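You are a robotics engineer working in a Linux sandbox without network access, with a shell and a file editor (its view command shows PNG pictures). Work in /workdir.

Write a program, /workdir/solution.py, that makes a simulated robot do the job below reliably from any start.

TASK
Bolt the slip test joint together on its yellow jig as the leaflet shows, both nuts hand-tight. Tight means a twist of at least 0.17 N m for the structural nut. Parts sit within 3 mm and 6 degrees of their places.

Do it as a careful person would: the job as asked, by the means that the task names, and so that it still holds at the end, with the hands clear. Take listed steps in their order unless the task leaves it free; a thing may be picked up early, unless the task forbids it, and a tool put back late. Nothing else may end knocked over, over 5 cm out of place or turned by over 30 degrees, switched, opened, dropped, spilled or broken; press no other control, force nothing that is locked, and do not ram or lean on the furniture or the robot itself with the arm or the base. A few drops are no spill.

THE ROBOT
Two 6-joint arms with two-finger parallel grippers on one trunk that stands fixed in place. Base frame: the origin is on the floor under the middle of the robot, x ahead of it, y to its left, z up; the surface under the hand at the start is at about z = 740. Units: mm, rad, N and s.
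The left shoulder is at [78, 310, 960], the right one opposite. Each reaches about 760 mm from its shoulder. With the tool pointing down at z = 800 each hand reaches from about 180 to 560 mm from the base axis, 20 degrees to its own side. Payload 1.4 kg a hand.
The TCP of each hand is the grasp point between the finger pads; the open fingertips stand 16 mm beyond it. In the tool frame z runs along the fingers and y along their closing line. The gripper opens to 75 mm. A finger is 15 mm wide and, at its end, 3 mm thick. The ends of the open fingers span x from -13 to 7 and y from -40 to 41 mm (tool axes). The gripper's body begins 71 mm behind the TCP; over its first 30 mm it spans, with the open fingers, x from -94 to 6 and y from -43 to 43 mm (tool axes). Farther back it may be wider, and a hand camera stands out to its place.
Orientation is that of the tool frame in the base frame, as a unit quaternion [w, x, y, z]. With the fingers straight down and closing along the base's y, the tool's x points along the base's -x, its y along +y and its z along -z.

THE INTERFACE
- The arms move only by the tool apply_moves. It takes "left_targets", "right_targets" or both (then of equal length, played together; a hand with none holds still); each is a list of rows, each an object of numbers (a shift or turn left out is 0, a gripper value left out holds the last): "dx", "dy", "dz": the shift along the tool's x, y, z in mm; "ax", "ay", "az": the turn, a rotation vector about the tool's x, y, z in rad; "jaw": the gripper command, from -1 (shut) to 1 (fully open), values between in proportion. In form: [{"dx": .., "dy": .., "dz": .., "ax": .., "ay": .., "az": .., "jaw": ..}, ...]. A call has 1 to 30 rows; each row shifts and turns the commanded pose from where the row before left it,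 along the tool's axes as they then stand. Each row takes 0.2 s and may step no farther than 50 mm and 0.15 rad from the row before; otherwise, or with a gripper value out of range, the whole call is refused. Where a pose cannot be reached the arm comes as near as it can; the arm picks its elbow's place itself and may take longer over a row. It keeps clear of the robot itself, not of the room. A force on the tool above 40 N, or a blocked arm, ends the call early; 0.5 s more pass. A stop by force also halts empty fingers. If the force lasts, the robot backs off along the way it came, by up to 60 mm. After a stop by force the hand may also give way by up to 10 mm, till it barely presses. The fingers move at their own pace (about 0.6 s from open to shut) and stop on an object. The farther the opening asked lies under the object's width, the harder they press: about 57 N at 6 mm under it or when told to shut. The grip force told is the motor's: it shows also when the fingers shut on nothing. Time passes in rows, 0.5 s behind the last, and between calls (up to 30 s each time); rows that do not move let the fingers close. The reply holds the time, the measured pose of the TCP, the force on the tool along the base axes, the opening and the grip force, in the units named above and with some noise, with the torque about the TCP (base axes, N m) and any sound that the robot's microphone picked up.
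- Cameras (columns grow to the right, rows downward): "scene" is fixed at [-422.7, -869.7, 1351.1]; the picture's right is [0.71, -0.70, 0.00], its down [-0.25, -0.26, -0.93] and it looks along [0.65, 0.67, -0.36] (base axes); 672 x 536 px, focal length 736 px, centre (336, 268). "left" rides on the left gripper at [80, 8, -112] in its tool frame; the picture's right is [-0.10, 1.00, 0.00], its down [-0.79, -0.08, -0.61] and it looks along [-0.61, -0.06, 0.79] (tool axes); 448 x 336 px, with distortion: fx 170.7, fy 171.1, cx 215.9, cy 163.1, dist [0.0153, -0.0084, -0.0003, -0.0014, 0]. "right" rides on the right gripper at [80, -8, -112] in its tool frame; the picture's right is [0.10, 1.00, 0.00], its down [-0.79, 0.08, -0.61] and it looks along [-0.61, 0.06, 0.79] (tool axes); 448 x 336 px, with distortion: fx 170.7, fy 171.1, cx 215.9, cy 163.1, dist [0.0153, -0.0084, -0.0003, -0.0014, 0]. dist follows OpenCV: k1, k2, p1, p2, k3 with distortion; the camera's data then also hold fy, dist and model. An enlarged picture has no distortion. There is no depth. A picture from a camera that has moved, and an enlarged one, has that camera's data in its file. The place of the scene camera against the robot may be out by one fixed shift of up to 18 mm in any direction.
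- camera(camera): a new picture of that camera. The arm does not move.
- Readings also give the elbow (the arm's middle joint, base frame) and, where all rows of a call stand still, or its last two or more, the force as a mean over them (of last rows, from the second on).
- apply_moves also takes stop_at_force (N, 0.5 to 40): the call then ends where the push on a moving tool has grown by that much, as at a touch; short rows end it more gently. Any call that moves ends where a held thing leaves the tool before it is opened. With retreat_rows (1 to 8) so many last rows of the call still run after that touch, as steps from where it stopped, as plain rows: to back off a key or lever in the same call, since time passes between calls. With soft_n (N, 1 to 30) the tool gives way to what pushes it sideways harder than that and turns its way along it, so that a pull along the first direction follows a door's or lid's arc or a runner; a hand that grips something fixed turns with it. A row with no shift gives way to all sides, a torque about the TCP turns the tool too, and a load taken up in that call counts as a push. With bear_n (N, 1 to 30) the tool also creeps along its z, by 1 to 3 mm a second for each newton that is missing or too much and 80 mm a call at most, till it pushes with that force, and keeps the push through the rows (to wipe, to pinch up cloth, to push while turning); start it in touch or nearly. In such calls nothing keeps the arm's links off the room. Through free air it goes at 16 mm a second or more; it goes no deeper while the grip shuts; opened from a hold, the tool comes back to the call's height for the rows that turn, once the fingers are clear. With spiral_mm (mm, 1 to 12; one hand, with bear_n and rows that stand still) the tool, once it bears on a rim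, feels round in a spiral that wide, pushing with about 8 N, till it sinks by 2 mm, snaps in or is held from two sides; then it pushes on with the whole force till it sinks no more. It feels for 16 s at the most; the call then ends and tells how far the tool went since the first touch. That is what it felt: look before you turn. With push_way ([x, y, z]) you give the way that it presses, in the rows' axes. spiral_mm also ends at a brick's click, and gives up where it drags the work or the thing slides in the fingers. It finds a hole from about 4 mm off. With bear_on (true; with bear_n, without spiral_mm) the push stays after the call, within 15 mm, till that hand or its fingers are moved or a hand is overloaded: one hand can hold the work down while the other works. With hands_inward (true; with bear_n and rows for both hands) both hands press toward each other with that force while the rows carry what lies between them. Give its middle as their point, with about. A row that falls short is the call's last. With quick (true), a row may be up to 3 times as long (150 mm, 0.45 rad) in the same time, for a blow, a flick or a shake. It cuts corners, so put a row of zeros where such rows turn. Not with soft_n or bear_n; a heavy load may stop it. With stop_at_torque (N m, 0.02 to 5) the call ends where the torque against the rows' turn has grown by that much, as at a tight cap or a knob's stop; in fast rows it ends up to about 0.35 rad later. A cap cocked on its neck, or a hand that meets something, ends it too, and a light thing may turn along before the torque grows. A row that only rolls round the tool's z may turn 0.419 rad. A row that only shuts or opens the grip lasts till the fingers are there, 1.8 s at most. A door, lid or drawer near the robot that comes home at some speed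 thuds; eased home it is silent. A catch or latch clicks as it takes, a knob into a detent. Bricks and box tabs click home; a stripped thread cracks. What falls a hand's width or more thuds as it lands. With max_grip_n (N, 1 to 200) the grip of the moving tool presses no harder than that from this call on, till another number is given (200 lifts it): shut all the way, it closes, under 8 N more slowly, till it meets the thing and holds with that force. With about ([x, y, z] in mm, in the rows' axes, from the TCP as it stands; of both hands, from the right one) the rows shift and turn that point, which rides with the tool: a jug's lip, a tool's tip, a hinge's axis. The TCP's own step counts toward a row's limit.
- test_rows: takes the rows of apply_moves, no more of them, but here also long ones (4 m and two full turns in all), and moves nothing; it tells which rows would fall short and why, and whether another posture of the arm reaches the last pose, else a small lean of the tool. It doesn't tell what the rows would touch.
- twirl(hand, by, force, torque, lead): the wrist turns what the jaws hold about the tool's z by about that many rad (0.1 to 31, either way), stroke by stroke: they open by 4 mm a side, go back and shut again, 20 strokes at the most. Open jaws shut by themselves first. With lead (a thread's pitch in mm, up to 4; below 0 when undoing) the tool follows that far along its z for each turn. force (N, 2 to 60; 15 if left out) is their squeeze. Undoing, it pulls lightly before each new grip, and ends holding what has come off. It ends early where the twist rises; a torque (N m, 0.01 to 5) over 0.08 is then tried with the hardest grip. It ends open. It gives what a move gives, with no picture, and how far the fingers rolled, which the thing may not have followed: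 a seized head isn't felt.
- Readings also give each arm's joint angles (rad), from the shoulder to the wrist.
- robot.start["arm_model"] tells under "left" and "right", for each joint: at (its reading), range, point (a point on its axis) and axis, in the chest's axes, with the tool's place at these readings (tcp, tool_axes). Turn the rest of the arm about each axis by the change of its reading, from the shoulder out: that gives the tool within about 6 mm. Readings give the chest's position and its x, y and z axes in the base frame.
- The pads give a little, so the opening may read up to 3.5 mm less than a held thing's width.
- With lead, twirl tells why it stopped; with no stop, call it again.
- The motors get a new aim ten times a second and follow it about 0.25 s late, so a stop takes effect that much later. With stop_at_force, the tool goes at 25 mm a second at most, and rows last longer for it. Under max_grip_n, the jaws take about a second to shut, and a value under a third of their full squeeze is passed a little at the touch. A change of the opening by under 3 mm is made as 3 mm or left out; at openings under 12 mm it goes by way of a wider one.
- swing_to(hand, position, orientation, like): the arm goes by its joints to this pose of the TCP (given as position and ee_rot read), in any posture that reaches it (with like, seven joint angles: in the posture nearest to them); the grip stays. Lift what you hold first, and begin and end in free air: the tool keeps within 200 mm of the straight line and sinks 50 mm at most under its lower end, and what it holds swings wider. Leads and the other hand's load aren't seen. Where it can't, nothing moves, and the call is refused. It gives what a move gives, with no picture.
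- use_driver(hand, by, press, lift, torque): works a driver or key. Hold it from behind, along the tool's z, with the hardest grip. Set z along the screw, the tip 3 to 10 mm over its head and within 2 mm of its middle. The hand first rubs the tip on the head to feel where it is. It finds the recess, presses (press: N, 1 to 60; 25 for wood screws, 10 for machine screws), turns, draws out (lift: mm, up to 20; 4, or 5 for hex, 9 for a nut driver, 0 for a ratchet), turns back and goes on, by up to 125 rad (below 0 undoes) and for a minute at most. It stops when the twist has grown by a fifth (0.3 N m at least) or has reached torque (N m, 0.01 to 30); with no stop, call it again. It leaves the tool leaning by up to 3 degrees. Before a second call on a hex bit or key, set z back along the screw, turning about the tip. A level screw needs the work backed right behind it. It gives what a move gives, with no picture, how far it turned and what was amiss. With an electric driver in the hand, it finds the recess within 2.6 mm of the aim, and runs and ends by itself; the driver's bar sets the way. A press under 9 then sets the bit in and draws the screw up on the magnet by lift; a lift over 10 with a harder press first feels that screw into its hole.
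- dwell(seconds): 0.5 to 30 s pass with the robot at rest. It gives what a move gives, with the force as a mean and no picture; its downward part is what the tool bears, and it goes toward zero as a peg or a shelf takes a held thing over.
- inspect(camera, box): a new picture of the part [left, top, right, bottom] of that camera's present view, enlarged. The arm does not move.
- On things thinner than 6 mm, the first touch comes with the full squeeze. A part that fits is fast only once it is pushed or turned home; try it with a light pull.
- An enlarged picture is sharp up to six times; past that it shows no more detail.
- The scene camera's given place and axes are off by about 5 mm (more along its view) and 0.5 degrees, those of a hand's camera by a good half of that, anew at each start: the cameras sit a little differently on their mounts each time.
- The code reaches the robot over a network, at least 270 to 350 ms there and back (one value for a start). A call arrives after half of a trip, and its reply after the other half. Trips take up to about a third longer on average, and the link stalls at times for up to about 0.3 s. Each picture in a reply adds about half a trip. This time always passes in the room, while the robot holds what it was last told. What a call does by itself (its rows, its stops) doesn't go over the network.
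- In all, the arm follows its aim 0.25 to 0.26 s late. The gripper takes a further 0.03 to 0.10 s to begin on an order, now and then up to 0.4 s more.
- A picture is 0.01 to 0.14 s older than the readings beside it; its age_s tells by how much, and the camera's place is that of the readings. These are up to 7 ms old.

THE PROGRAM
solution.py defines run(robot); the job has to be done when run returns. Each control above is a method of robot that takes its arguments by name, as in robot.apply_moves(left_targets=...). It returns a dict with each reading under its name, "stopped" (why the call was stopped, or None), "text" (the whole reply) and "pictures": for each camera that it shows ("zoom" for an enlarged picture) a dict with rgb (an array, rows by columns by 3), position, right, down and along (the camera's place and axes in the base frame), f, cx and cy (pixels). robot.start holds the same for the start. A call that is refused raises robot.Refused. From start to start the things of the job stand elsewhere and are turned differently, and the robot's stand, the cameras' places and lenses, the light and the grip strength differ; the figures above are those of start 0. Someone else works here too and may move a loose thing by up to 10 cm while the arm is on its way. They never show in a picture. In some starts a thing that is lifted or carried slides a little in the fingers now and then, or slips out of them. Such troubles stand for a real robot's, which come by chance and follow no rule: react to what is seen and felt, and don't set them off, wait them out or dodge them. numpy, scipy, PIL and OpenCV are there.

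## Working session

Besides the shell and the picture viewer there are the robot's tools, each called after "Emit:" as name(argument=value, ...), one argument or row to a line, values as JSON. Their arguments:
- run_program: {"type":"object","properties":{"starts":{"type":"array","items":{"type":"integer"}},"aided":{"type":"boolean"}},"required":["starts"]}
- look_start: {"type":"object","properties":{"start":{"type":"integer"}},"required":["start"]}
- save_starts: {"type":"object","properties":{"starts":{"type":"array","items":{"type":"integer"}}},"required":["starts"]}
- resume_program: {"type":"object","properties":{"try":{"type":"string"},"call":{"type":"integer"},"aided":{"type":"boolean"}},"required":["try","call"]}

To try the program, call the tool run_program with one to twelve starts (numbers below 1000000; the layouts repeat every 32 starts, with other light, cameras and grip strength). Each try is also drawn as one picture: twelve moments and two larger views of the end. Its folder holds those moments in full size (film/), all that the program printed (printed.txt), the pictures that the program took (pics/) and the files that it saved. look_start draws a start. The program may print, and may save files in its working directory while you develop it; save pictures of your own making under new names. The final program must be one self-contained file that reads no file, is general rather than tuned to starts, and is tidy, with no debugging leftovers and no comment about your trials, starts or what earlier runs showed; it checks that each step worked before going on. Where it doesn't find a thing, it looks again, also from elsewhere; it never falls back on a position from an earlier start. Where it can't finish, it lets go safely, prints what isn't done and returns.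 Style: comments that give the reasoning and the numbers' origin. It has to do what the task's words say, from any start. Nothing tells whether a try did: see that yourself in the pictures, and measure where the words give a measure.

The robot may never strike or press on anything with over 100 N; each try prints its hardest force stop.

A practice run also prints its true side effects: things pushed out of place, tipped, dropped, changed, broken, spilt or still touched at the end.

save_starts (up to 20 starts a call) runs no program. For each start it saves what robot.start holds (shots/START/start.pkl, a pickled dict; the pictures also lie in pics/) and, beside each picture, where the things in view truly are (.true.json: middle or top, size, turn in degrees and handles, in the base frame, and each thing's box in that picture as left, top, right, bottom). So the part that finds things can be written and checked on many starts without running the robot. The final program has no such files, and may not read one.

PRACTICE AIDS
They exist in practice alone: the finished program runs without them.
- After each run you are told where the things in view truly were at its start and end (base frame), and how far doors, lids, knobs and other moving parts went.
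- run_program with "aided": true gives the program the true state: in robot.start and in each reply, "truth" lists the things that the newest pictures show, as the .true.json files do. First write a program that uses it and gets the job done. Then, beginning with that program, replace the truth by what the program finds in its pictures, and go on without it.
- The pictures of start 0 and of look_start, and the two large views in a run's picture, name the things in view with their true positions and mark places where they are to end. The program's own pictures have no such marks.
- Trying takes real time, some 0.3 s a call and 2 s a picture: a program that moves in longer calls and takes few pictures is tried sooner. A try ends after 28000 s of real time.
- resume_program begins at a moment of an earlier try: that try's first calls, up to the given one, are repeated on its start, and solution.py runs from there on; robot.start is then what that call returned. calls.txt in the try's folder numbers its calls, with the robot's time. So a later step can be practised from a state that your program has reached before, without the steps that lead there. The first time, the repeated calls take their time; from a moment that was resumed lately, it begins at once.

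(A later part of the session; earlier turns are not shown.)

```bash
cd /workdir; cat src/h_plan.py src/i_work.py
```

```text
# ---------------------------------------------------------------------------
# Choosing grasps. Most places are too far for a hand that points straight down,
# so every heading and tilt is weighed by its reach and by the room round it.
# ---------------------------------------------------------------------------

LEAST_MARGIN = 0.17  # rad; the joints' readings may be off by about half of that
TILTS = np.r_[-30:30:10, 30:45:5, 45:67:3] * DEG
ROUND = np.arange(0, 360, 10) * DEG
ENDWISE = (np.pi / 2, -np.pi / 2)
PAD = np.array([(x, 0, z) for x in np.linspace(-7.5, 6.5, 15) for z in np.linspace(-10, 16, 27)])


def hand_points(opening):
    """Points on the fingertips, on the rest of the fingers, and on the hand with its camera and wrist."""
    def fingers(levels, count):
        rings = [[np.interp(-z, -FINGER[:, 0], finger_rings(opening, side)[:, k, axis]) for axis in range(3)]
                 for side in (1, -1) for z in levels for k in range(4)]
        rings = np.reshape(rings, (-1, 4, 3))
        return np.linspace(rings[:, :2], rings[:, [3, 2]], count).reshape(-1, 3)

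    def grid(xs, ys, zs):
        return np.array([(x, y, z) for x in xs for y in ys for z in zs], float)

    camera = grid((-13, 13), (-21, 0, 21), (-13, 0, 13)) @ about(1, -38 * DEG).T + [86, 0, -120]
    return (fingers((16, 12, 8, 3, -3), 3), fingers((-11, -20, -30, -42, -56, -71), 5),
            np.vstack([grid(range(-94, 7, 20), (-43, -21, 0, 21, 43), (-71, -101)), camera,
                       grid((10, 30, 50), (-10, 10), (-120, -135)),
                       grid((-84, -44, -4), (-40, 0, 40), (-165, -205))]))


class Grip:
    """Ways to hold a part across one of its widths: tool poses in the part's frame, each with a cost.

    The hand may come askew by some pairs of a turn and a lean (degrees): the fingers
    then line the part up as they close.
    """

    def __init__(self, kind, width, opening, ways, turns=(), leans=()):
        self.width, self.opening = width, opening
        self.skews = np.array([(a, b) for a in (0, *turns, *np.negative(turns))
                               for b in (0, *leans, *np.negative(leans))]) * DEG
        shut = np.vstack(hand_points(width))
        ways = [(T, cost) for T, cost in ways if not kind.shape.contains(apply(T, shut), 0.5).any()]
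        self.tools = np.array([T for T, _ in ways])
        self.costs = np.array([cost for _, cost in ways])


def rim_grasp(heading, tilt, thickness, corner, along=0.0):
    """The pads' middle on the sides of a flat part, with their lowest corner at a height over its underside."""
    R = hand_turn(heading, tilt)
    pad = PAD @ R.T
    height = corner - pad[:, 2].min()
    touch = pad[np.abs(pad[:, 2] + height - thickness / 2) <= thickness / 2].mean(0)
    return pose([-touch[0], along - touch[1], height], R)


def axis_grasp(heading, tilt, height, depth):
    """A point of the pads, so deep beyond the TCP, on a bolt's axis."""
    return pose([0, 0, height], hand_turn(heading, tilt)) @ pose([0, 0, -depth])


def plate_ways(thickness, corners):
    return [(rim_grasp(heading, tilt, thickness, corner, along), cost + (along / 22) ** 2)
            for heading in ENDWISE for tilt in TILTS for along in (0, 15, -15, 30, -30) for corner, cost in corners]


def lying_ways(heights):
    return [(axis_grasp(heading, tilt * DEG, height, 11.5), 0) for heading in ENDWISE
            for tilt in range(-180, 180, 4) for height in heights]


# The hand's height is good to about 2 mm, so thin parts are taken with the pads' corner below them
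# where there is room. The shallower grasps serve on a flat surface, or at the end of the arm's reach.
GRIPS = {
    WASHER: [Grip(WASHER, 30, 50, [(rim_grasp(heading, tilt, 4, corner), cost) for heading in ROUND
                                   for tilt in TILTS[:-4] for corner, cost in ((-3.5, 0), (0, 3))])],
    NUT: [Grip(NUT, 24, 46, [(rim_grasp(heading, tilt, 13, 2.5), 0) for heading in ROUND[::6] for tilt in TILTS[:-4]],
               (8, 16, 24))],
    COVER: [Grip(COVER, 50, 74, plate_ways(6, ((-3, 0), (0.5, 2))), (7, 14, 21))],
    PULL: [Grip(PULL, 50, 74, plate_ways(10, ((-1, 0), (1.5, 0.5))), (7, 14, 21))],
    BOLT: [Grip(BOLT, 16, 32, [(axis_grasp(heading, tilt, height, depth), cost) for heading in ROUND for tilt in TILTS
                               for height, depth, cost in ((32, 4, 0), (43, 6, 0.4), (50, 10, 2))], (4,))],
}
LYING_GRIPS = [Grip(BOLT, 16, 32, lying_ways((24, 34, 44)), (10, 20), (10,)),
               Grip(BOLT, 27.7, 42, lying_ways((5,)), (10, 20), (10, 20))]
# From how high over its seat a part may be let go, where the fingers have no room lower down.
DROPS = {WASHER: 6, NUT: 0, COVER: 5, PULL: 3, BOLT: 3}


def grips_at(kind, T):
    return LYING_GRIPS if kind is BOLT and T[2, 2] < 0.5 else GRIPS[kind]


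def hover(tools):
    """Where the hand takes its first look at a grasp: above it and, if tilted, a little short of it."""
    return poses(tools[..., :3, 3] + 60 * UP - tools[..., :3, 2] * [35, 35, 0], tools[..., :3, :3])


def room(ground, tools, opening, spare=0):
    """How far (mm) the hand could sink from each of some poses, with so much to spare at its sides."""
    least = np.full(len(tools), np.inf)
    for points, reach, gap in zip(hand_points(opening), (2, 4, 6), (0, 3, 4)):
        world = np.float32(points) @ np.float32(tools[:, :3, :3]).transpose(0, 2, 1) + np.float32(tools[:, None, :3, 3])
        least = np.minimum(least, (world[..., 2] - ground.under(world, reach + spare)).min(1) - gap)
    return least


def strain(arm, ground, tools, opening, rise=0.0):
    """The cost of some tool poses that may be raised by so much; endless where they can't be had."""
    cost = np.full(len(tools), np.inf)
    index = np.flatnonzero((np.abs(tools[:, 2, 1]) < 0.4) & (tools[:, 2, 2] < -0.35))
    margin = np.minimum(arm.margin(tools[index]), arm.margin(hover(tools[index])))
    index, margin = index[margin > LEAST_MARGIN], margin[margin > LEAST_MARGIN]
    # The surfaces' heights are known to a millimetre, and a fingertip may brush them.
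    lack = -room(ground, tools[index], opening) - 1
    index, margin, lack = index[lack <= rise], margin[lack <= rise], lack[lack <= rise]
    cramped = room(ground, tools[index], opening, 4) < -np.maximum(lack, 0) - 2
    # Beyond 40 degrees or so the camera sees flat parts too nearly edge on.
    tilt = -np.arcsin(tools[index, 2, 0])
    cost[index] = (0.3 / margin) ** 2 + cramped + ((tilt - 20 * DEG) / (35 * DEG)) ** 2
    return cost


def skewed(tools, skew):
    """Tool poses turned about the upright, and leant sideways, at the fingertips."""
    tips = tools[..., :3, 3] + 11 * tools[..., :3, 2]
    R = about(2, skew[0]) @ rotation(skew[1] * unit(np.cross(tools[..., :3, 1], UP) + 1e-9)) @ tools[..., :3, :3]
    return poses(tips - 11 * R[..., 2], R)


def taking(arm, ground, grip, T):
    """For each way to hold a part, the cost of taking it at a pose, and the skew that this needs."""
    costs = np.array([strain(arm, ground, skewed(T @ grip.tools, skew), grip.opening) + skew @ skew / (15 * DEG) ** 2
                      for skew in grip.skews])
    return costs.min(0) + grip.costs, grip.skews[costs.argmin(0)]


def leaving(arm, ground, kind, T, grasps, width):
    """For some ways to hold a part, the cost of leaving it at a pose, and the turn about its axis for that."""
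    count = kind.alike if T[2, 2] > 0.5 else 1
    turns = poses(np.zeros(3), about(2, np.arange(count) * 2 * np.pi / count))
    costs = np.array([strain(arm, ground, T @ turn @ grasps, width + 10, DROPS[kind]) for turn in turns])
    return costs.min(0), turns[costs.argmin(0)]


class Move:
    """One arm takes a part in one way, for its seat or else for a stop on the mat."""

    def __init__(self, cost, part, arm, grip, way, skew, stop=None):
        self.cost, self.part, self.arm, self.grip, self.skew, self.stop = cost, part, arm, grip, skew, stop
        self.grasp = grip.tools[way]

    @property
    def tool(self):
        return skewed(self.part.pose @ self.grasp, self.skew)


def free_stops(ground, kind, jig):
    """Poses on the mat in front of the jig at which a part would lie free."""
    patch = np.mgrid[-70:71:10, -70:71:10, :1].reshape(3, -1).T
    places = [place for place in apply(jig.pose, [(x, y, 2) for x in (-210, -150) for y in (-80, 0, 80)])
              if ground.under(place + patch, 6).max() < TABLE + 4]
    return [pose(place, yaw) @ stance for place in places for stance in kind.stances
            for yaw in np.arange(0, 2 * np.pi / (kind.alike if stance[2, 2] > 0.5 else 1) - 0.01, np.pi / 3)]


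def plan(arms, ground, parts, seat, jig):
    """The first move of the easiest way to get one of some like parts to a seat, or None."""
    kind = parts[0].kind
    first = {(part, arm, grip): taking(arm, ground, grip, part.pose)
             for part in parts for arm in arms for grip in grips_at(kind, part.pose)}
    first = {key: value for key, value in first.items() if np.isfinite(value[0]).any()}

    @cache
    def last(arm, grip):
        return leaving(arm, ground, kind, seat, grip.tools, grip.width)[0]

    def moves(onward, stop=None):
        for (part, arm, grip), (cost, skews) in first.items():
            total = cost + onward(arm, grip)
            way = total.argmin()
            yield Move(total[way], part, arm, grip, way, skews[way], stop)

    options = list(moves(last))
    if options and min(move.cost for move in options) > 4.5:
        for stop in free_stops(ground, kind, jig):
            # A stop from which the seat can't be reached still beats leaving the part where it is.
            rest = min(50, *((strain(arm, ground, stop @ grip.tools, grip.opening) + grip.costs + last(arm, grip)).min()
                             for arm in arms for grip in grips_at(kind, stop)))
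            options += moves(lambda arm, grip: 2 + rest + strain(arm, ground, stop @ grip.tools, grip.width + 10), stop)
    return min((move for move in options if np.isfinite(move.cost)), key=lambda move: move.cost, default=None)


HOOK_OPENING = 40.0  # both fingers then fit between the rack's rails


def hook(arms, ground, part):
    """For a plate out of easy reach: a cost, an arm, and a tool pose (in the plate's frame) behind its far side."""
    away = 0.0 if part.pose[0, 0] > 0 else np.pi
    top = part.kind.corners[:, 2].max()
    tools = []
    for tilt in TILTS[TILTS > 0]:
        R = hand_turn(0, tilt)
        for corner in (-2, 1):
            # The finger's sloping front edge passes the plate's upper edge by 5 mm.
            place = np.array([30 + (top - corner) * np.tan(tilt), 0, corner]) - R @ [6.5, 0, 16]
            tools.append(pose(turn=away) @ pose(place, R))
    tools = np.array(tools)
    costs = np.array([strain(arm, ground, part.pose @ tools, HOOK_OPENING) for arm in arms])
    which, way = np.unravel_index(costs.argmin(), costs.shape)
    return costs.min(), arms[which], tools[way]

# ---------------------------------------------------------------------------
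# Moving about, looking for things, and carrying them.
# ---------------------------------------------------------------------------

NEEDED = {BOLT: 2, WASHER: 4, COVER: 2, PULL: 2, NUT: 2}
REACHABLE = (240, 840, -600, 600)
# The upper half of a hand camera's picture, which the fingers leave free, in two enlargements.
TILES = ((18, 1, 218, 151), (214, 1, 414, 151))
SQUARE = np.arange(-25, 26, 5) * DEG  # the fixtures stand roughly square to the table


class Setback(Exception):
    """A step didn't work out, and the job goes on from a new look at things."""


def round_about(place, reach):
    return place[0] - reach, place[0] + reach, place[1] - reach, place[1] + reach


class Worker:
    def __init__(self, robot):
        belief = Belief()
        self.scene = Scene(belief)
        self.arms = self.right, self.left = [Arm(robot, side, belief) for side in ("right", "left")]
        self.out = None  # the arm that is over the table; the other one waits aside
        self.checked = []

    def ground(self):
        return Ground(self.scene.things)

    # -- moving about ---------------------------------------------------------------------------

    def travel(self, arm, goal, opening=None):
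        """Goes by the joints, on the lowest arch that clears everything."""
        if self.out not in (None, arm):
            self.park()
        self.out = arm
        ground = self.ground()
        share = np.linspace(0, 1, 40)[:, None]
        start, end = (arm.chain.joints(T)[0] for T in (arm.pose, goal))
        direct = arm.chain.forward(start + share * (end - start))[0]
        inward = unit((arm.chain.base - direct[:, :3, 3]) * [1, 1, 0])
        ends = [np.linalg.norm(direct[:, :3, 3] - direct[k, :3, 3], axis=1) for k in (0, -1)]
        options = []
        for up, back in ((0, 0), (20, 10), (45, 25), (40, 70), (80, 50), (120, 90)):
            path = poses(direct[:, :3, 3] + np.sin(np.pi * share) ** 0.6 * (up * UP + back * inward), direct[:, :3, :3])
            free = room(ground, path, max(arm.opening, opening or 0), 6)
            if arm.held:
                load = apply(arm.in_hand, arm.held.corners) @ path[:, :3, :3].transpose(0, 2, 1) + path[:, None, :3, 3]
                free = np.minimum(free, (load[..., 2] - ground.under(load, 14)).min(1))
            # Near its ends the way can't be roomier than they are.
            wanted = np.minimum(22, np.minimum(free[0] + 0.2 * ends[0], free[-1] + 0.2 * ends[1]) - 4)
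            options.append((max((wanted - free).max(), 0) + 100 * (arm.margin(path)[2:-2].min() < 0.08), path))
        dbg(" travel", arm.side, goal[:3, 3], [round(float(o[0])) for o in options])  #dbg
        arm.follow(min(options, key=lambda option: option[0])[1], opening=opening)
        arm.trim(goal)

    def park(self):
        arm = self.out
        if arm:
            self.travel(arm, pose([270, np.sign(arm.chain.base[1]) * 450, 1000], DOWN), FULLY_OPEN)
            self.out = None

    # -- looking --------------------------------------------------------------------------------

    def take_bearings(self, arm):
        """A whole picture of the fixtures tells how the hand truly stands in this posture."""
        view = arm.photo()
        for fixture in self.scene.fixtures():
            if fixture.kind not in (TUB, LEAFLET):
                self.scene.measure(arm, view, fixture, 120)
        return view

    def overlook(self, x, y, arm=None):
        """Takes a hand to where its camera has a place on the table in the upper half of its picture."""
        arm = arm or (self.right if y < 0 else self.left)
        out, tilt = (np.interp(x, (300, 490, 700), values) for values in ((290, 400, 470), (-8, 13, 35)))
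        self.travel(arm, pose([out, y, 950], hand_turn(0, tilt * DEG)), FULLY_OPEN)
        if arm not in self.checked and arm.find_fingers():
            self.checked.append(arm)
            dbg("fingers", (arm.mount - arm.stated_mount)[:3, 3])  #dbg
        return arm, self.take_bearings(arm)

    def missing(self):
        return [kind for kind, count in NEEDED.items() if sum(t.kind is kind for t in self.scene.things) < count]

    def scan(self, arm, kinds):
        for box in TILES:
            wanted = [kind for kind in kinds if kind in self.missing()]
            if wanted:
                view = arm.photo(box)
                for fixture in self.scene.fixtures():
                    if fixture.kind in (JIG, TRAY):
                        self.scene.measure(arm, view, fixture, 150)
                self.scene.discover(arm, view, wanted, REACHABLE)

    def find_fixture(self, arm, view, kind, area):
        if not self.scene.loose(kind):
            self.scene.discover(arm, view, [kind], area, SQUARE)
        return next(iter(self.scene.loose(kind)), None)

    def survey(self):
        """The jig is in the middle, bolts, washers and nuts are to its right, and the plates to its left."""
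        for x, y in ((490, -100), (490, 100), (650, -100), (650, 100)):
            arm, view = self.overlook(x, y)
            self.jig = self.find_fixture(arm, view, JIG, (370, 730, -270, 270))
            if self.jig:
                break
        else:
            raise Setback("the jig is not to be seen")
        middle = self.jig.pose[1, 3]
        for x, y, side, fixtures, kinds in (
                (490, -260, self.right, (TRAY, TUB), (BOLT, WASHER, NUT)),
                (700, -260, self.right, (TRAY, TUB), (BOLT, WASHER, NUT)),
                (700, -30, self.right, (LEAFLET,), (BOLT, WASHER, NUT)),
                (490, 260, self.left, (RACK,), (COVER, PULL, BOLT)),
                (700, 260, self.left, (RACK, LEAFLET), (COVER, PULL, BOLT))):
            arm, view = self.overlook(x, middle + y, side)
            for kind in fixtures:
                offset = {TRAY: (0, -260), TUB: (50, -490), RACK: (0, 270), LEAFLET: (180, 0)}[kind]
                self.find_fixture(arm, view, kind, round_about(self.jig.pose[:2, 3] + offset, 135))
            self.scan(arm, kinds)
        self.search(self.missing())

    def search(self, kinds, near=None):
        """Looks for missing parts from one place after another, beginning near a given one."""
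        middle = self.jig.pose[1, 3]
        places = [(x, middle + y) for y in (-330, -170, 0, 170, 330) for x in (330, 560, 720)]
        if near is not None:
            places = [near[:2]] + sorted(places, key=lambda place: np.linalg.norm(place - near[:2]))
        for x, y in places:
            if not set(kinds) & set(self.missing()):
                return
            self.scan(self.overlook(x, float(np.clip(y, -480, 480)))[0], kinds)

    def sight(self, arm, part):
        """A close look at one loose part."""
        view = arm.close_up(part.corners, 9)
        if self.scene.measure(arm, view, part):
            return True
        part.loosen(spread(6, 6, 2, 1, 1, 8))
        return bool(self.scene.measure(arm, view, part))

    def lose(self, part):
        self.last_seen = part.middle
        self.scene.remove(part)
        raise Setback(f"a {part.kind.name} isn't where it was")

    # -- carrying -------------------------------------------------------------------------------

    def close_in(self, arm, part, tool, opening):
        """Brings the open hand to a pose at a part, which is given as a function of where that is seen."""
        planned = part.pose
        self.travel(arm, hover(tool()), opening)
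        self.take_bearings(arm)
        if not self.sight(arm, part):
            self.lose(part)
        if np.abs(apply(part.pose - planned, part.kind.corners)).max() > 10:
            raise Setback(f"the {part.kind.name} lies otherwise than thought")
        for height, pace in ((15, 0.6), (0, 0.25)):
            arm.glide(shifted(tool(), height * UP), pace)
            for _ in range(3):
                if not self.sight(arm, part):
                    arm.glide(hover(arm.pose), 0.6)
                    self.lose(part)
                goal = shifted(tool(), height * UP)
                dbg("  at", height, "miss", deg6(arm.miss(goal)), "F", arm.force)  #dbg
                if not height and arm.miss(goal)[2] < -6:
                    arm.glide(hover(arm.pose), 0.6)
                    raise Setback("the fingers came down on something")
                if size_of(arm.miss(goal)) < (1.8 if height else 1.1):
                    break
                arm.home_in(goal, tries=2)

    def take(self, move):
        arm, part, grip = move.arm, move.part, move.grip
        dbg("take", part.kind.name, part.middle, arm.side, "cost", float(move.cost), "ht", ht(move.tool), "skew", move.skew / DEG, "stop" if move.stop is not None else "")  #dbg
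        self.close_in(arm, part, lambda: move.tool, grip.opening)
        lying = part.pose
        arm.set_opening(0)
        dbg("  shut", arm.opening, deg6(arm.miss(move.tool)))  #dbg
        if not grip.width - 5 < arm.opening < grip.width + 1.5:
            arm.set_opening(grip.opening)
            arm.glide(hover(arm.pose), 0.6)
            part.loosen(spread(4, 4, 0.5, 0.5, 0.5, 8))
            raise Setback(f"the fingers didn't close on the {part.kind.name}")
        arm.held, arm.in_hand = part.kind, inverse(move.grasp)
        self.scene.remove(part)
        arm.glide(shifted(arm.pose, 15 * UP), 0.3)
        arm.glide(hover(lying @ move.grasp), 0.6)
        arm.trim(hover(lying @ move.grasp))
        self.watch(arm, grip)

    def watch(self, arm, grip, things=()):
        """One close look at the held part, and at the things that it is to go on."""
        if arm.opening < grip.width - 6:
            self.last_seen, arm.held = arm.pose[:3, 3], None
            raise Setback("the part has slipped out of the fingers")
        points = [apply(arm.pose @ arm.in_hand, arm.held.corners)] + [t.corners for t in things if t.kind.paint]
        if things and len(points) == 1:
            points.append(apply(self.jig.pose, upright(rectangle(50, 110), 15, 25)))
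        view = arm.close_up(np.vstack(points), 8)
        if not arm.find_held(view, [thing.body for thing in self.scene.things]):
            dbg("  HELD NOT SEEN")  #dbg
        return [self.scene.measure(arm, view, thing, 40) for thing in things]

    def line_up(self, arm, grip, goal, things, tolerance):
        for _ in range(5):
            self.watch(arm, grip, things)
            dbg("  line up miss", deg6(arm.miss(goal())), "F", arm.force)  #dbg
            if size_of(arm.miss(goal())) < tolerance:
                return
            arm.home_in(goal(), 0.7 * tolerance, 3)

    def let_go(self, arm, grip):
        arm.set_opening(min(grip.width + 12, FULLY_OPEN))
        arm.held = None
        start = arm.pose
        arm.lead = untwist(arm.aim @ inverse(arm.read), arm.read[:3, 3])
        arm.follow(np.concatenate([straight(start, shifted(start, 20 * UP)), straight(shifted(start, 20 * UP), hover(start))]), 0.5)

    def set_down(self, arm, grip, stop):
        """Puts the held part on the mat, to be taken anew."""
        kind = arm.held
        def goal(height):
            return shifted(stop @ inverse(arm.in_hand), height * UP)
        self.travel(arm, hover(goal(0)))
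        self.take_bearings(arm)
        arm.glide(goal(10), 0.6)
        self.line_up(arm, grip, lambda: goal(10), (), 2.5)
        arm.glide(goal(max(-2, -room(self.ground(), goal(0)[None], grip.width + 10)[0])), 0.2)
        self.let_go(arm, grip)
        part = self.scene.add(kind, stop, spread(3, 3, 0.7, 0.3, 0.3, 5))
        if not self.sight(arm, part):
            self.lose(part)

    def slide_nearer(self, part):
        """Hooks the fingers behind a plate, and draws it toward the robot as far as the way is free."""
        cost, arm, tool = hook(self.arms, self.ground(), part)
        toward = -part.pose[:3, 0] * np.sign(part.pose[0, 0])
        others = Ground([thing for thing in self.scene.things if thing is not part])
        near_side = apply(part.pose, np.mgrid[:1, -60:61:5, :1].reshape(3, -1).T) + 25 * toward
        ways = np.arange(0, 151, 5)
        blocked = others.under(near_side + ways[:, None, None] * toward, 2).max(1) > part.pose[2, 3] + 2
        way = min(ways[blocked], default=150) - 15
        dbg("slide", part.middle, "cost", float(cost), ht(part.pose @ tool), way)  #dbg
        if not np.isfinite(cost) or way < 30:
            return False
        self.close_in(arm, part, lambda: part.pose @ tool, HOOK_OPENING)
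        end = shifted(part.pose @ tool, (way + 5) * toward)
        part.put(shifted(part.pose, way * toward), spread(7, 4, 0.5, 0.3, 0.3, 4))
        arm.glide(end, 0.25)
        dbg("  slid miss", deg6(arm.miss(end)), "F", arm.force)  #dbg
        arm.glide(shifted(end, 18 * UP - 6 * toward), 0.4)
        arm.glide(hover(end), 0.6)
        if not self.sight(arm, part):
            self.lose(part)
        return True
```

```bash
cd /workdir; cat src/j_job.py rec.py build.py dev.py
```

```text
# ---------------------------------------------------------------------------
# The job, as the leaflet has it.
# ---------------------------------------------------------------------------

POCKET_TOP, BOLT_TOP, PITCH = 23.2, 70.3, 2.0


class Seat:
    """A part's place on the jig: y along it, the height of the part's underside, and its turn."""

    def __init__(self, kind, y, z, yaw=0.0):
        self.kind, self.y, self.z = kind, y, z
        self.pose = pose([0, y, z], yaw)
        self.rise = (POCKET_TOP if kind is BOLT else BOLT_TOP) - z  # over the seat, the part is free


SEATS = [Seat(BOLT, 30, 15), Seat(BOLT, -30, 15), Seat(WASHER, 30, 25), Seat(WASHER, -30, 25), Seat(COVER, 0, 29),
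         Seat(PULL, 62, 35, np.pi), Seat(PULL, -62, 35), Seat(COVER, 0, 45),
         Seat(WASHER, 30, 51), Seat(WASHER, -30, 51), Seat(NUT, 30, 55), Seat(NUT, -30, 55)]


class Job(Worker):
    def __init__(self, robot):
        super().__init__(robot)
        self.fitted = {}
        self.last_seen = None

    def bolts(self, seat):
        """The bolts that a part goes over."""
        return [thing for other, thing in self.fitted.items()
                if other.kind is BOLT and seat.kind is not BOLT and other.y * seat.y >= 0]

    def target(self, seat):
        T = self.jig.pose @ seat.pose
        if seat.kind in (WASHER, NUT):
            T[:2, 3] = apply(self.bolts(seat)[0].pose, [0, 0, 50])[:2]
        return T

    def fetch(self, seat):
        """Gets a part into a hand that can bring it to its seat."""
        kind = seat.kind
        for _ in range(5):
            if not self.scene.loose(kind):
                self.search([kind], self.last_seen)
            parts = self.scene.loose(kind)
            if not parts:
                raise Setback(f"no {kind.name} is to be seen")
            move = plan(self.arms, self.ground(), parts, self.target(seat), self.jig)
            if kind in (COVER, PULL) and (move is None or move.cost > 6):
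                nearest = min(parts, key=lambda part: part.middle[0])
                if nearest.middle[0] > 600 and self.slide_nearer(nearest):
                    continue
            if move is None:
                raise Setback(f"no {kind.name} is within reach")
            self.take(move)
            if move.stop is None:
                return move.arm, move.grip
            self.set_down(move.arm, move.grip, move.stop)
        raise Setback(f"no hold on a {kind.name} would do")

    def offer(self, arm, grip, seat):
        """Lines the held part up just over its pocket or bolts. Returns its tool pose by height over the seat."""
        cost, turn = leaving(arm, self.ground(), seat.kind, self.target(seat), inverse(arm.in_hand)[None], grip.width)

        def goal(height):
            return shifted(self.target(seat) @ turn[0] @ inverse(arm.in_hand), height * UP)

        dbg("offer", seat.kind.name, seat.y, "cost", float(cost[0]), "ht", ht(goal(0)), "margin", arm.margin(goal(seat.rise)))  #dbg
        things = [self.jig] + self.bolts(seat)
        for bolt in things[1:]:
            bolt.loosen(spread(0.3, 0.3, 0.1, 0.3, 0.3, 1))
        self.travel(arm, goal(seat.rise + 30))
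        self.take_bearings(arm)
        self.watch(arm, grip, things)
        arm.glide(goal(seat.rise + 6), 0.5)
        self.line_up(arm, grip, lambda: goal(seat.rise + 6), things, 0.9)
        return goal, things

    def lower(self, arm, grip, seat):
        goal, things = self.offer(arm, grip, seat)
        for _ in range(4):
            drop = max(-1, -room(self.ground(), goal(0)[None], grip.width + 12)[0] + 0.5)
            for height in sorted({max(seat.rise - 8, drop), drop}, reverse=True):
                arm.glide(goal(height), 0.2)
                self.watch(arm, grip, things)
                miss = arm.miss(goal(height))
                dbg("  lowered to", float(height), "miss", deg6(miss), "F", arm.force)  #dbg
                if miss[2] < -4.5 or np.linalg.norm(miss[3:5]) > 7 * DEG:
                    break
            else:
                return arm.pose @ arm.in_hand
            arm.glide(shifted(arm.pose, (seat.rise + 6 - height + miss[2]) * UP), 0.3)
            self.line_up(arm, grip, lambda: goal(seat.rise + 6), things, 0.7)
        raise Setback(f"the {seat.kind.name} doesn't go down")

    def confirm(self, arm, seat, T):
        """Looks whether a part that was let go near a pose lies on its seat."""
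        target = self.target(seat)
        if seat.kind.alike > 1:
            period = 2 * np.pi / seat.kind.alike
            target = target @ pose(turn=period * np.round(yaw_of(inverse(target) @ T) / period))
        part = self.scene.add(seat.kind, target, spread(1, 1, 2, 2, 2, 3), self.jig)
        view = arm.close_up(np.vstack([part.corners] + [bolt.corners for bolt in self.bolts(seat)]), 14)
        for thing in [self.jig] + self.bolts(seat):
            self.scene.measure(arm, view, thing, 60)
        seen = self.scene.measure(arm, view, part)
        off = untwist(part.pose @ inverse(target), target[:3, 3])
        dbg("confirm", seat.kind.name, seat.y, seen, deg6(off))  #dbg
        part.put(twist(off * [1, 1, 0, 0, 0, 1], target[:3, 3]) @ target, spread(0.4, 0.4, 0.2, 0.2, 0.2, 1.5), self.jig)
        self.fitted[seat] = part

    def fit_part(self, seat):
        arm, grip = self.fetch(seat)
        if seat.kind is NUT:
            return self.start_nut(arm, grip, seat)
        T = self.lower(arm, grip, seat)
        self.let_go(arm, grip)
        self.confirm(arm, seat, T)

    def work(self):
        self.survey()
        for seat in SEATS:
            checkpoint(self)  #dbg
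            if seat.kind is NUT: return  #dbg
            for _ in range(4):
                try:
                    self.fit_part(seat)
                    break
                except Setback as setback:
                    dbg("SETBACK", setback)  #dbg
                    if any(arm.held for arm in self.arms):
                        raise
            else:
                raise Setback("too many")


def run(robot):
    job = Job(robot)
    try:
        job.work()
    except (Setback, Halted) as reason:
        print("Not done:", reason)
# ---- recording wrapper (development only)
import pickle as _pk, time as _tm, traceback as _tb
class _Rec:
    def __init__(s,robot):
        s._r=robot;s.start=robot.start;s.Refused=robot.Refused;s.log=[('start',{},s._slim(robot.start))];s.t=0.
    def _slim(s,r):
        r=dict(r)
        if 'pictures' in r: r['pictures']={k:{a:b for a,b in p.items() if a!='rgb'} for k,p in r['pictures'].items()}
        return r
    def __getattr__(s,name):
        f=getattr(s._r,name)
        def call(**kw):
            r=f(**kw);s.log.append((name,kw,s._slim(r)));s.t=r.get('time_s',s.t);return r
        return call
_LOGF=None;_R=None
def dbg(*a):
    _LOGF.write('%3d %6.1f '%(len(_R.log)-1,_R.t)+' '.join(str(np.round(x,2).tolist()) if isinstance(x,(np.ndarray,float)) else str(x) for x in a)+'\n');_LOGF.flush()
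def deg6(v): return np.round(np.asarray(v)/[1,1,1,DEG,DEG,DEG],1)
def chi(r): H,P,s,C=r.lesson;return float(np.sqrt(s@np.linalg.solve(P,s)))
_run=run
def run(robot):
    global _LOGF,_R
    _LOGF=open('dbg.txt','w');_R=_Rec(robot);t=_tm.time();c=_tm.process_time()
    try: _run(_R)
    finally:
        dbg('end; real %.0f s, cpu %.0f s'%(_tm.time()-t,_tm.process_time()-c));_pk.dump(_R.log,open('rec.pkl','wb'))
def ht(T): return '%d/%d'%(np.degrees(np.arctan2(-T[0,1],T[1,1])),-np.degrees(np.arcsin(T[2,0])))
_KINDS={k.name:k for k in (JIG,TRAY,RACK,TUB,LEAFLET,BOLT,WASHER,NUT,COVER,PULL)}
def checkpoint(job):
    S=job.scene;al=S.things+S.spares;ix=lambda t:None if t is None else al.index(t)
    d=dict(mean=S.belief.mean,cov=np.float64(S.belief.covariance),n=len(S.things),things=[(t.kind.name,t.block,t.origin,ix(t.base)) for t in al],
           fitted={SEATS.index(s):ix(t) for s,t in job.fitted.items()},out=job.out and job.out.side,jig=ix(job.jig),
           arms=[{k:v for k,v in a.__dict__.items() if k not in('robot','belief','chain','wide','held')} for a in job.arms],start=_R.log[0][2])
    n=len(_R.log)-1;dbg('CHECKPOINT',len(job.fitted))
    if len(job.fitted) in (0,5,10): _pk.dump(d,open('ck%d.pkl'%len(job.fitted),'wb'))
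"""build.py [tail.py ...]: solution.py = src/*.py (+ debugging tails). Lines ending in #dbg are kept only with tails."""
import glob,sys
text=''.join(open(f).read() for f in sorted(glob.glob('/workdir/src/[a-z]_*.py')))
if len(sys.argv)==1: text=''.join(l for l in text.splitlines(True) if not l.rstrip().endswith('#dbg'))
for f in sys.argv[1:]: text+='\n\n'+open(f).read()
compile(text,'solution.py','exec')
open('/workdir/solution.py','w').write(text);print(text.count('\n'),'lines')
import json,glob,pickle,os,sys,time
from PIL import Image
for _f in sorted(glob.glob('/workdir/src/[a-z]_*.py')): exec(compile(open(_f).read(),_f,'exec'))
np.set_printoptions(suppress=True,linewidth=200,precision=2)
def load(path):
    p=json.load(open(path[:-4]+'.json'));p['rgb']=np.array(Image.open(path).convert('RGB'));return p
def draw(view,bodies,cover=(),s=2,col=(255,0,255),img=None,limit=1500):
    if img is None: img=cv2.resize(view.rgb,None,fx=s,fy=s,interpolation=cv2.INTER_CUBIC)
    c=Contour(view,bodies,cover,limit)
    if len(c):
        for u in view.pixels(c.points)[0]: cv2.circle(img,(int(((u[0]+.5)*s-.5)*16),int(((u[1]+.5)*s-.5)*16)),10,col,-1,cv2.LINE_AA,4)
    return img
def sheet(imgs,cols,out='v/a.png'):
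    h=max(i.shape[0] for i in imgs);w=max(i.shape[1] for i in imgs);rows=(len(imgs)+cols-1)//cols
    M=np.zeros((h*rows,w*cols,3),np.uint8)
    for k,i in enumerate(imgs): M[k//cols*h:k//cols*h+i.shape[0],k%cols*w:k%cols*w+i.shape[1]]=i
    Image.fromarray(M).save('/workdir/'+out)
VERB=[False]
def dbg(*a):
    if VERB[0]: print(' '.join(str(np.round(x,2).tolist()) if isinstance(x,(np.ndarray,float)) else str(x) for x in a))
def deg6(v): return np.round(np.asarray(v)/[1,1,1,DEG,DEG,DEG],1)
def chi(r): H,P,s,C=r.lesson;return float(np.sqrt(s@np.linalg.solve(P,s)))
```

```bash
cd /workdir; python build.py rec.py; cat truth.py
```

```text
1849 lines
import json,glob,numpy as np
def truth(s):
    out={}
    for f in glob.glob(f'/workdir/shots/{s}/pics/*.true.json'):
        d=json.load(open(f));d=d if isinstance(d,list) else d.get('things',d)
        for t in d: out[(t['name'],tuple(t.get('centre',t.get('top'))))]=t
    return list(out.values())
if __name__=='__main__':
    print(truth(0)[0])
    for s in range(32):
        T=truth(s);g=lambda n:[t for t in T if n in t['name']]
        jy=g('jig')[0]['centre'][1] if g('jig') else np.nan
        f=lambda n:' '.join('(%d,%d%s)'%(t['centre'][0],t['centre'][1]-(jy if jy==jy else 0),'' if n!='structural bolt' else ',%d'%t['centre'][2]) for t in g(n))
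        print(s,jy,'bolt',f('structural bolt'),'nut',f('nut'),'tray',f('bolt board'),'tub',f('tub'),'rack',f('plate board'))
```

Emit:
run_program(
  starts=[4,16,7,0],
  aided=true,
)

```text
start 4: the program ran to its end; ended at 176 s after 75 calls; force stops 0; side effects: none; picture: runs/010_start4/film.png
truly, at the start (base frame, mm): cover plate middle [431.0, 284.0, 761.0], turned -89.0 degrees; cover plate middle [511.0, 285.0, 761.0], turned -89.0 degrees; pull plate middle [591.0, 287.0, 763.0], turned 91.0 degrees; pull plate middle [671.0, 289.0, 763.0], turned -89.0 degrees; structural bolt middle [664.0, -72.0, 768.0], turned 146.0 degrees; hardened washer middle [470.0, -185.0, 760.0], turned -90.0 degrees; hardened washer middle [540.0, -185.0, 760.0], turned -90.0 degrees; structural bolt middle [644.0, -331.0, 776.0], turned 167.0 degrees; hardened washer middle [470.0, -255.0, 760.0], turned -90.0 degrees; hardened washer middle [540.0, -255.0, 760.0], turned -90.0 degrees; structural nut middle [490.0, -325.0, 754.0], turned -90.0 degrees; structural nut middle [550.0, -323.0, 754.0], turned 91.0 degrees; slip joint jig middle [550.0, 0.0, 762.0], turned -90.0 degrees; plate board middle [551.0, 286.0, 749.0], turned -89.0 degrees; blue t-shirt middle [611.0, -484.0, 790.0], its own corners (two of the hem, then the upper outer ends) [[653.0, -388.0, 746.0], [635.0, -418.0, 745.0], [571.0, -387.0, 774.0], [585.0, -389.0, 748.0]], the middle of its top edge [590.0, -540.0, 825.0], 12% lying open; laundry tub middle [605.0, -488.0, 780.0], turned -90.0 degrees
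truly, at the end (base frame, mm): cover plate middle [431.0, 284.0, 761.0], turned -89.0 degrees; cover plate middle [511.0, 285.0, 761.0], turned -89.0 degrees; pull plate middle [591.0, 287.0, 763.0], turned 91.0 degrees; pull plate middle [671.0, 289.0, 763.0], turned -89.0 degrees; structural bolt middle [664.0, -72.0, 768.0], turned 146.0 degrees; hardened washer middle [470.0, -185.0, 760.0], turned -90.0 degrees; hardened washer middle [540.0, -185.0, 760.0], turned -90.0 degrees; structural bolt middle [625.0, -326.0, 776.0], turned -178.0 degrees; hardened washer middle [470.0, -255.0, 760.0], turned -90.0 degrees; hardened washer middle [540.0, -255.0, 760.0], turned -90.0 degrees; structural nut middle [490.0, -325.0, 754.0], turned -90.0 degrees; structural nut middle [550.0, -323.0, 754.0], turned 91.0 degrees; bolt board middle [560.0, -255.0, 750.0], turned -90.0 degrees; blue t-shirt middle [611.0, -484.0, 790.0], its own corners (two of the hem, then the upper outer ends) [[653.0, -388.0, 746.0], [635.0, -418.0, 745.0], [571.0, -387.0, 774.0], [585.0, -389.0, 748.0]], the middle of its top edge [590.0, -540.0, 825.0], 12% lying open; laundry tub middle [605.0, -488.0, 780.0], turned -90.0 degrees; slip joint leaflet middle [817.0, -35.0, 873.0], turned -89.0 degrees
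Not done: stopped in row 5 (right hand): the held thing left the tool; the commanded pose is now the measured one

start 16: the program ran to its end; ended at 177 s after 99 calls; force stops 0; side effects: none; picture: runs/010_start16/film.png
truly, at the start (base frame, mm): cover plate middle [431.0, 276.0, 761.0], turned -90.0 degrees; cover plate middle [511.0, 276.0, 761.0], turned -90.0 degrees; pull plate middle [591.0, 275.0, 763.0], turned 90.0 degrees; pull plate middle [671.0, 275.0, 763.0], turned -90.0 degrees; structural bolt middle [793.0, -226.0, 768.0], turned 104.0 degrees; hardened washer middle [470.0, -185.0, 760.0], turned -90.0 degrees; hardened washer middle [540.0, -185.0, 760.0], turned -90.0 degrees; structural bolt middle [410.0, -283.0, 768.0], turned -23.0 degrees; hardened washer middle [470.0, -255.0, 760.0], turned -90.0 degrees; hardened washer middle [540.0, -255.0, 760.0], turned -90.0 degrees; structural nut middle [490.0, -325.0, 754.0], turned -90.0 degrees; structural nut middle [580.0, -325.0, 754.0], turned -90.0 degrees; plate board middle [551.0, 276.0, 749.0], turned -90.0 degrees; slip joint jig middle [550.0, 0.0, 762.0], turned -90.0 degrees; blue t-shirt middle [611.0, -484.0, 790.0], its own corners (two of the hem, then the upper outer ends) [[653.0, -388.0, 746.0], [635.0, -418.0, 745.0], [571.0, -387.0, 774.0], [585.0, -389.0, 748.0]], the middle of its top edge [590.0, -540.0, 825.0], 12% lying open; laundry tub middle [605.0, -488.0, 780.0], turned -90.0 degrees
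truly, at the end (base frame, mm): cover plate middle [431.0, 276.0, 761.0], turned -90.0 degrees; cover plate middle [511.0, 276.0, 761.0], turned -90.0 degrees; pull plate middle [591.0, 275.0, 763.0], turned 90.0 degrees; pull plate middle [671.0, 275.0, 763.0], turned -90.0 degrees; structural bolt middle [793.0, -226.0, 768.0], turned 104.0 degrees; hardened washer middle [470.0, -185.0, 760.0], turned -90.0 degrees; hardened washer middle [540.0, -185.0, 760.0], turned -90.0 degrees; structural bolt middle [550.0, 30.0, 784.0], turned -30.0 degrees; hardened washer middle [470.0, -255.0, 760.0], turned -90.0 degrees; hardened washer middle [540.0, -255.0, 760.0], turned -90.0 degrees; structural nut middle [490.0, -325.0, 754.0], turned -90.0 degrees; structural nut middle [580.0, -325.0, 754.0], turned -90.0 degrees; slip joint jig middle [550.0, 0.0, 762.0], turned -90.0 degrees; slip joint leaflet middle [820.0, 24.0, 873.0], turned -88.0 degrees; plate board middle [551.0, 276.0, 749.0], turned -90.0 degrees; bolt board middle [560.0, -255.0, 750.0], turned -90.0 degrees
Not done: too many

start 7: the program ran to its end; ended at 419 s after 233 calls; force stops 0; side effects: sj pull0 is still touched; picture: runs/010_start7/film.png
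truly, at the start (base frame, mm): cover plate middle [428.0, 291.0, 761.0], turned -94.0 degrees; cover plate middle [507.0, 285.0, 761.0], turned -94.0 degrees; pull plate middle [587.0, 279.0, 763.0], turned 86.0 degrees; pull plate middle [667.0, 272.0, 763.0], turned -94.0 degrees; structural bolt middle [634.0, 150.0, 768.0], turned 120.0 degrees; hardened washer middle [470.0, -185.0, 760.0], turned -90.0 degrees; hardened washer middle [540.0, -185.0, 760.0], turned -90.0 degrees; structural bolt middle [389.0, -301.0, 768.0], turned 31.0 degrees; hardened washer middle [470.0, -255.0, 760.0], turned -90.0 degrees; hardened washer middle [540.0, -255.0, 760.0], turned -90.0 degrees; structural nut middle [490.0, -325.0, 754.0], turned -90.0 degrees; structural nut middle [580.0, -325.0, 754.0], turned -90.0 degrees; yellow duster middle [503.0, 535.0, 756.0], its own corners [[500.0, 508.0, 740.0], [565.0, 472.0, 757.0], [562.0, 596.0, 711.0], [425.0, 555.0, 741.0]], 24% lying open; plate board middle [547.0, 282.0, 749.0], turned -94.0 degrees; blue t-shirt middle [611.0, -484.0, 790.0], its own corners (two of the hem, then the upper outer ends) [[653.0, -388.0, 746.0], [635.0, -418.0, 745.0], [571.0, -387.0, 774.0], [585.0, -389.0, 748.0]], the middle of its top edge [590.0, -540.0, 825.0], 12% lying open; laundry tub middle [605.0, -488.0, 780.0], turned -90.0 degrees
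truly, at the end (base frame, mm): cover plate middle [428.0, 291.0, 761.0], turned -94.0 degrees; cover plate middle [549.0, 1.0, 773.0], turned 90.0 degrees; pull plate middle [586.0, 291.0, 800.0], turned 91.0 degrees; pull plate middle [667.0, 273.0, 763.0], turned -94.0 degrees; structural bolt middle [550.0, 30.0, 784.0], turned 90.0 degrees; hardened washer middle [470.0, -185.0, 760.0], turned -90.0 degrees; structural bolt middle [550.0, -30.0, 784.0], turned 30.0 degrees; hardened washer middle [540.0, -255.0, 760.0], turned -90.0 degrees; structural nut middle [490.0, -325.0, 754.0], turned -90.0 degrees; structural nut middle [580.0, -325.0, 754.0], turned -90.0 degrees; plate board middle [547.0, 282.0, 749.0], turned -94.0 degrees; slip joint jig middle [550.0, 0.0, 762.0], turned -90.0 degrees; slip joint leaflet middle [820.0, 16.0, 873.0], turned -89.0 degrees; blue t-shirt middle [611.0, -484.0, 790.0], its own corners (two of the hem, then the upper outer ends) [[653.0, -388.0, 746.0], [635.0, -418.0, 745.0], [571.0, -387.0, 774.0], [585.0, -389.0, 748.0]], the middle of its top edge [590.0, -540.0, 825.0], 12% lying open; laundry tub middle [605.0, -488.0, 780.0], turned -90.0 degrees; bolt board middle [560.0, -255.0, 750.0], turned -90.0 degrees
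Not done: left hand out of reach, approached as far as the arm can

start 0: the program ran to its end; ended at 361 s after 203 calls; force stops 0; side effects: none; picture: runs/010_start0/film.png
truly, at the start (base frame, mm): cover plate middle [425.0, 186.0, 761.0], turned -91.0 degrees; cover plate middle [505.0, 184.0, 761.0], turned -91.0 degrees; pull plate middle [585.0, 183.0, 763.0], turned 89.0 degrees; pull plate middle [665.0, 182.0, 763.0], turned -91.0 degrees; structural bolt middle [360.0, -270.0, 768.0], turned 103.0 degrees; hardened washer middle [483.0, -232.0, 760.0], turned -94.0 degrees; hardened washer middle [553.0, -236.0, 760.0], turned -94.0 degrees; structural bolt middle [722.0, -269.0, 750.0], turned 84.0 degrees; hardened washer middle [479.0, -302.0, 760.0], turned -94.0 degrees; hardened washer middle [548.0, -306.0, 760.0], turned -94.0 degrees; structural nut middle [494.0, -373.0, 754.0], turned -94.0 degrees; structural nut middle [539.0, -373.0, 754.0], turned -68.0 degrees; yellow duster middle [503.0, 485.0, 756.0], its own corners [[500.0, 458.0, 740.0], [565.0, 422.0, 757.0], [562.0, 546.0, 711.0], [425.0, 505.0, 741.0]], 24% lying open; blue t-shirt middle [611.0, -534.0, 790.0], its own corners (two of the hem, then the upper outer ends) [[653.0, -438.0, 746.0], [635.0, -468.0, 745.0], [571.0, -437.0, 774.0], [585.0, -439.0, 748.0]], the middle of its top edge [590.0, -590.0, 825.0], 12% lying open; laundry tub middle [605.0, -538.0, 780.0], turned -90.0 degrees; bolt board middle [568.0, -307.0, 750.0], turned -94.0 degrees
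truly, at the end (base frame, mm): cover plate middle [425.0, 186.0, 761.0], turned -91.0 degrees; cover plate middle [505.0, 184.0, 761.0], turned -91.0 degrees; pull plate middle [585.0, 183.0, 763.0], turned 89.0 degrees; pull plate middle [665.0, 182.0, 763.0], turned -91.0 degrees; structural bolt middle [550.0, -20.0, 784.0], turned -151.0 degrees; hardened washer middle [549.0, -20.0, 768.0], turned -93.0 degrees; hardened washer middle [553.0, -236.0, 760.0], turned -94.0 degrees; structural bolt middle [550.0, -80.0, 784.0], turned 93.0 degrees; hardened washer middle [479.0, -302.0, 760.0], turned -94.0 degrees; hardened washer middle [550.0, -79.0, 768.0], turned -70.0 degrees; structural nut middle [494.0, -373.0, 754.0], turned -94.0 degrees; structural nut middle [539.0, -373.0, 754.0], turned -68.0 degrees; plate board middle [545.0, 184.0, 749.0], turned -91.0 degrees; slip joint jig middle [550.0, -50.0, 762.0], turned -90.0 degrees; yellow duster middle [503.0, 485.0, 756.0], its own corners [[500.0, 458.0, 740.0], [565.0, 422.0, 757.0], [562.0, 546.0, 711.0], [425.0, 505.0, 741.0]], 24% lying open; slip joint leaflet middle [817.0, -16.0, 873.0], turned -91.0 degrees
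Not done: right hand out of reach, approached as far as the arm can
```

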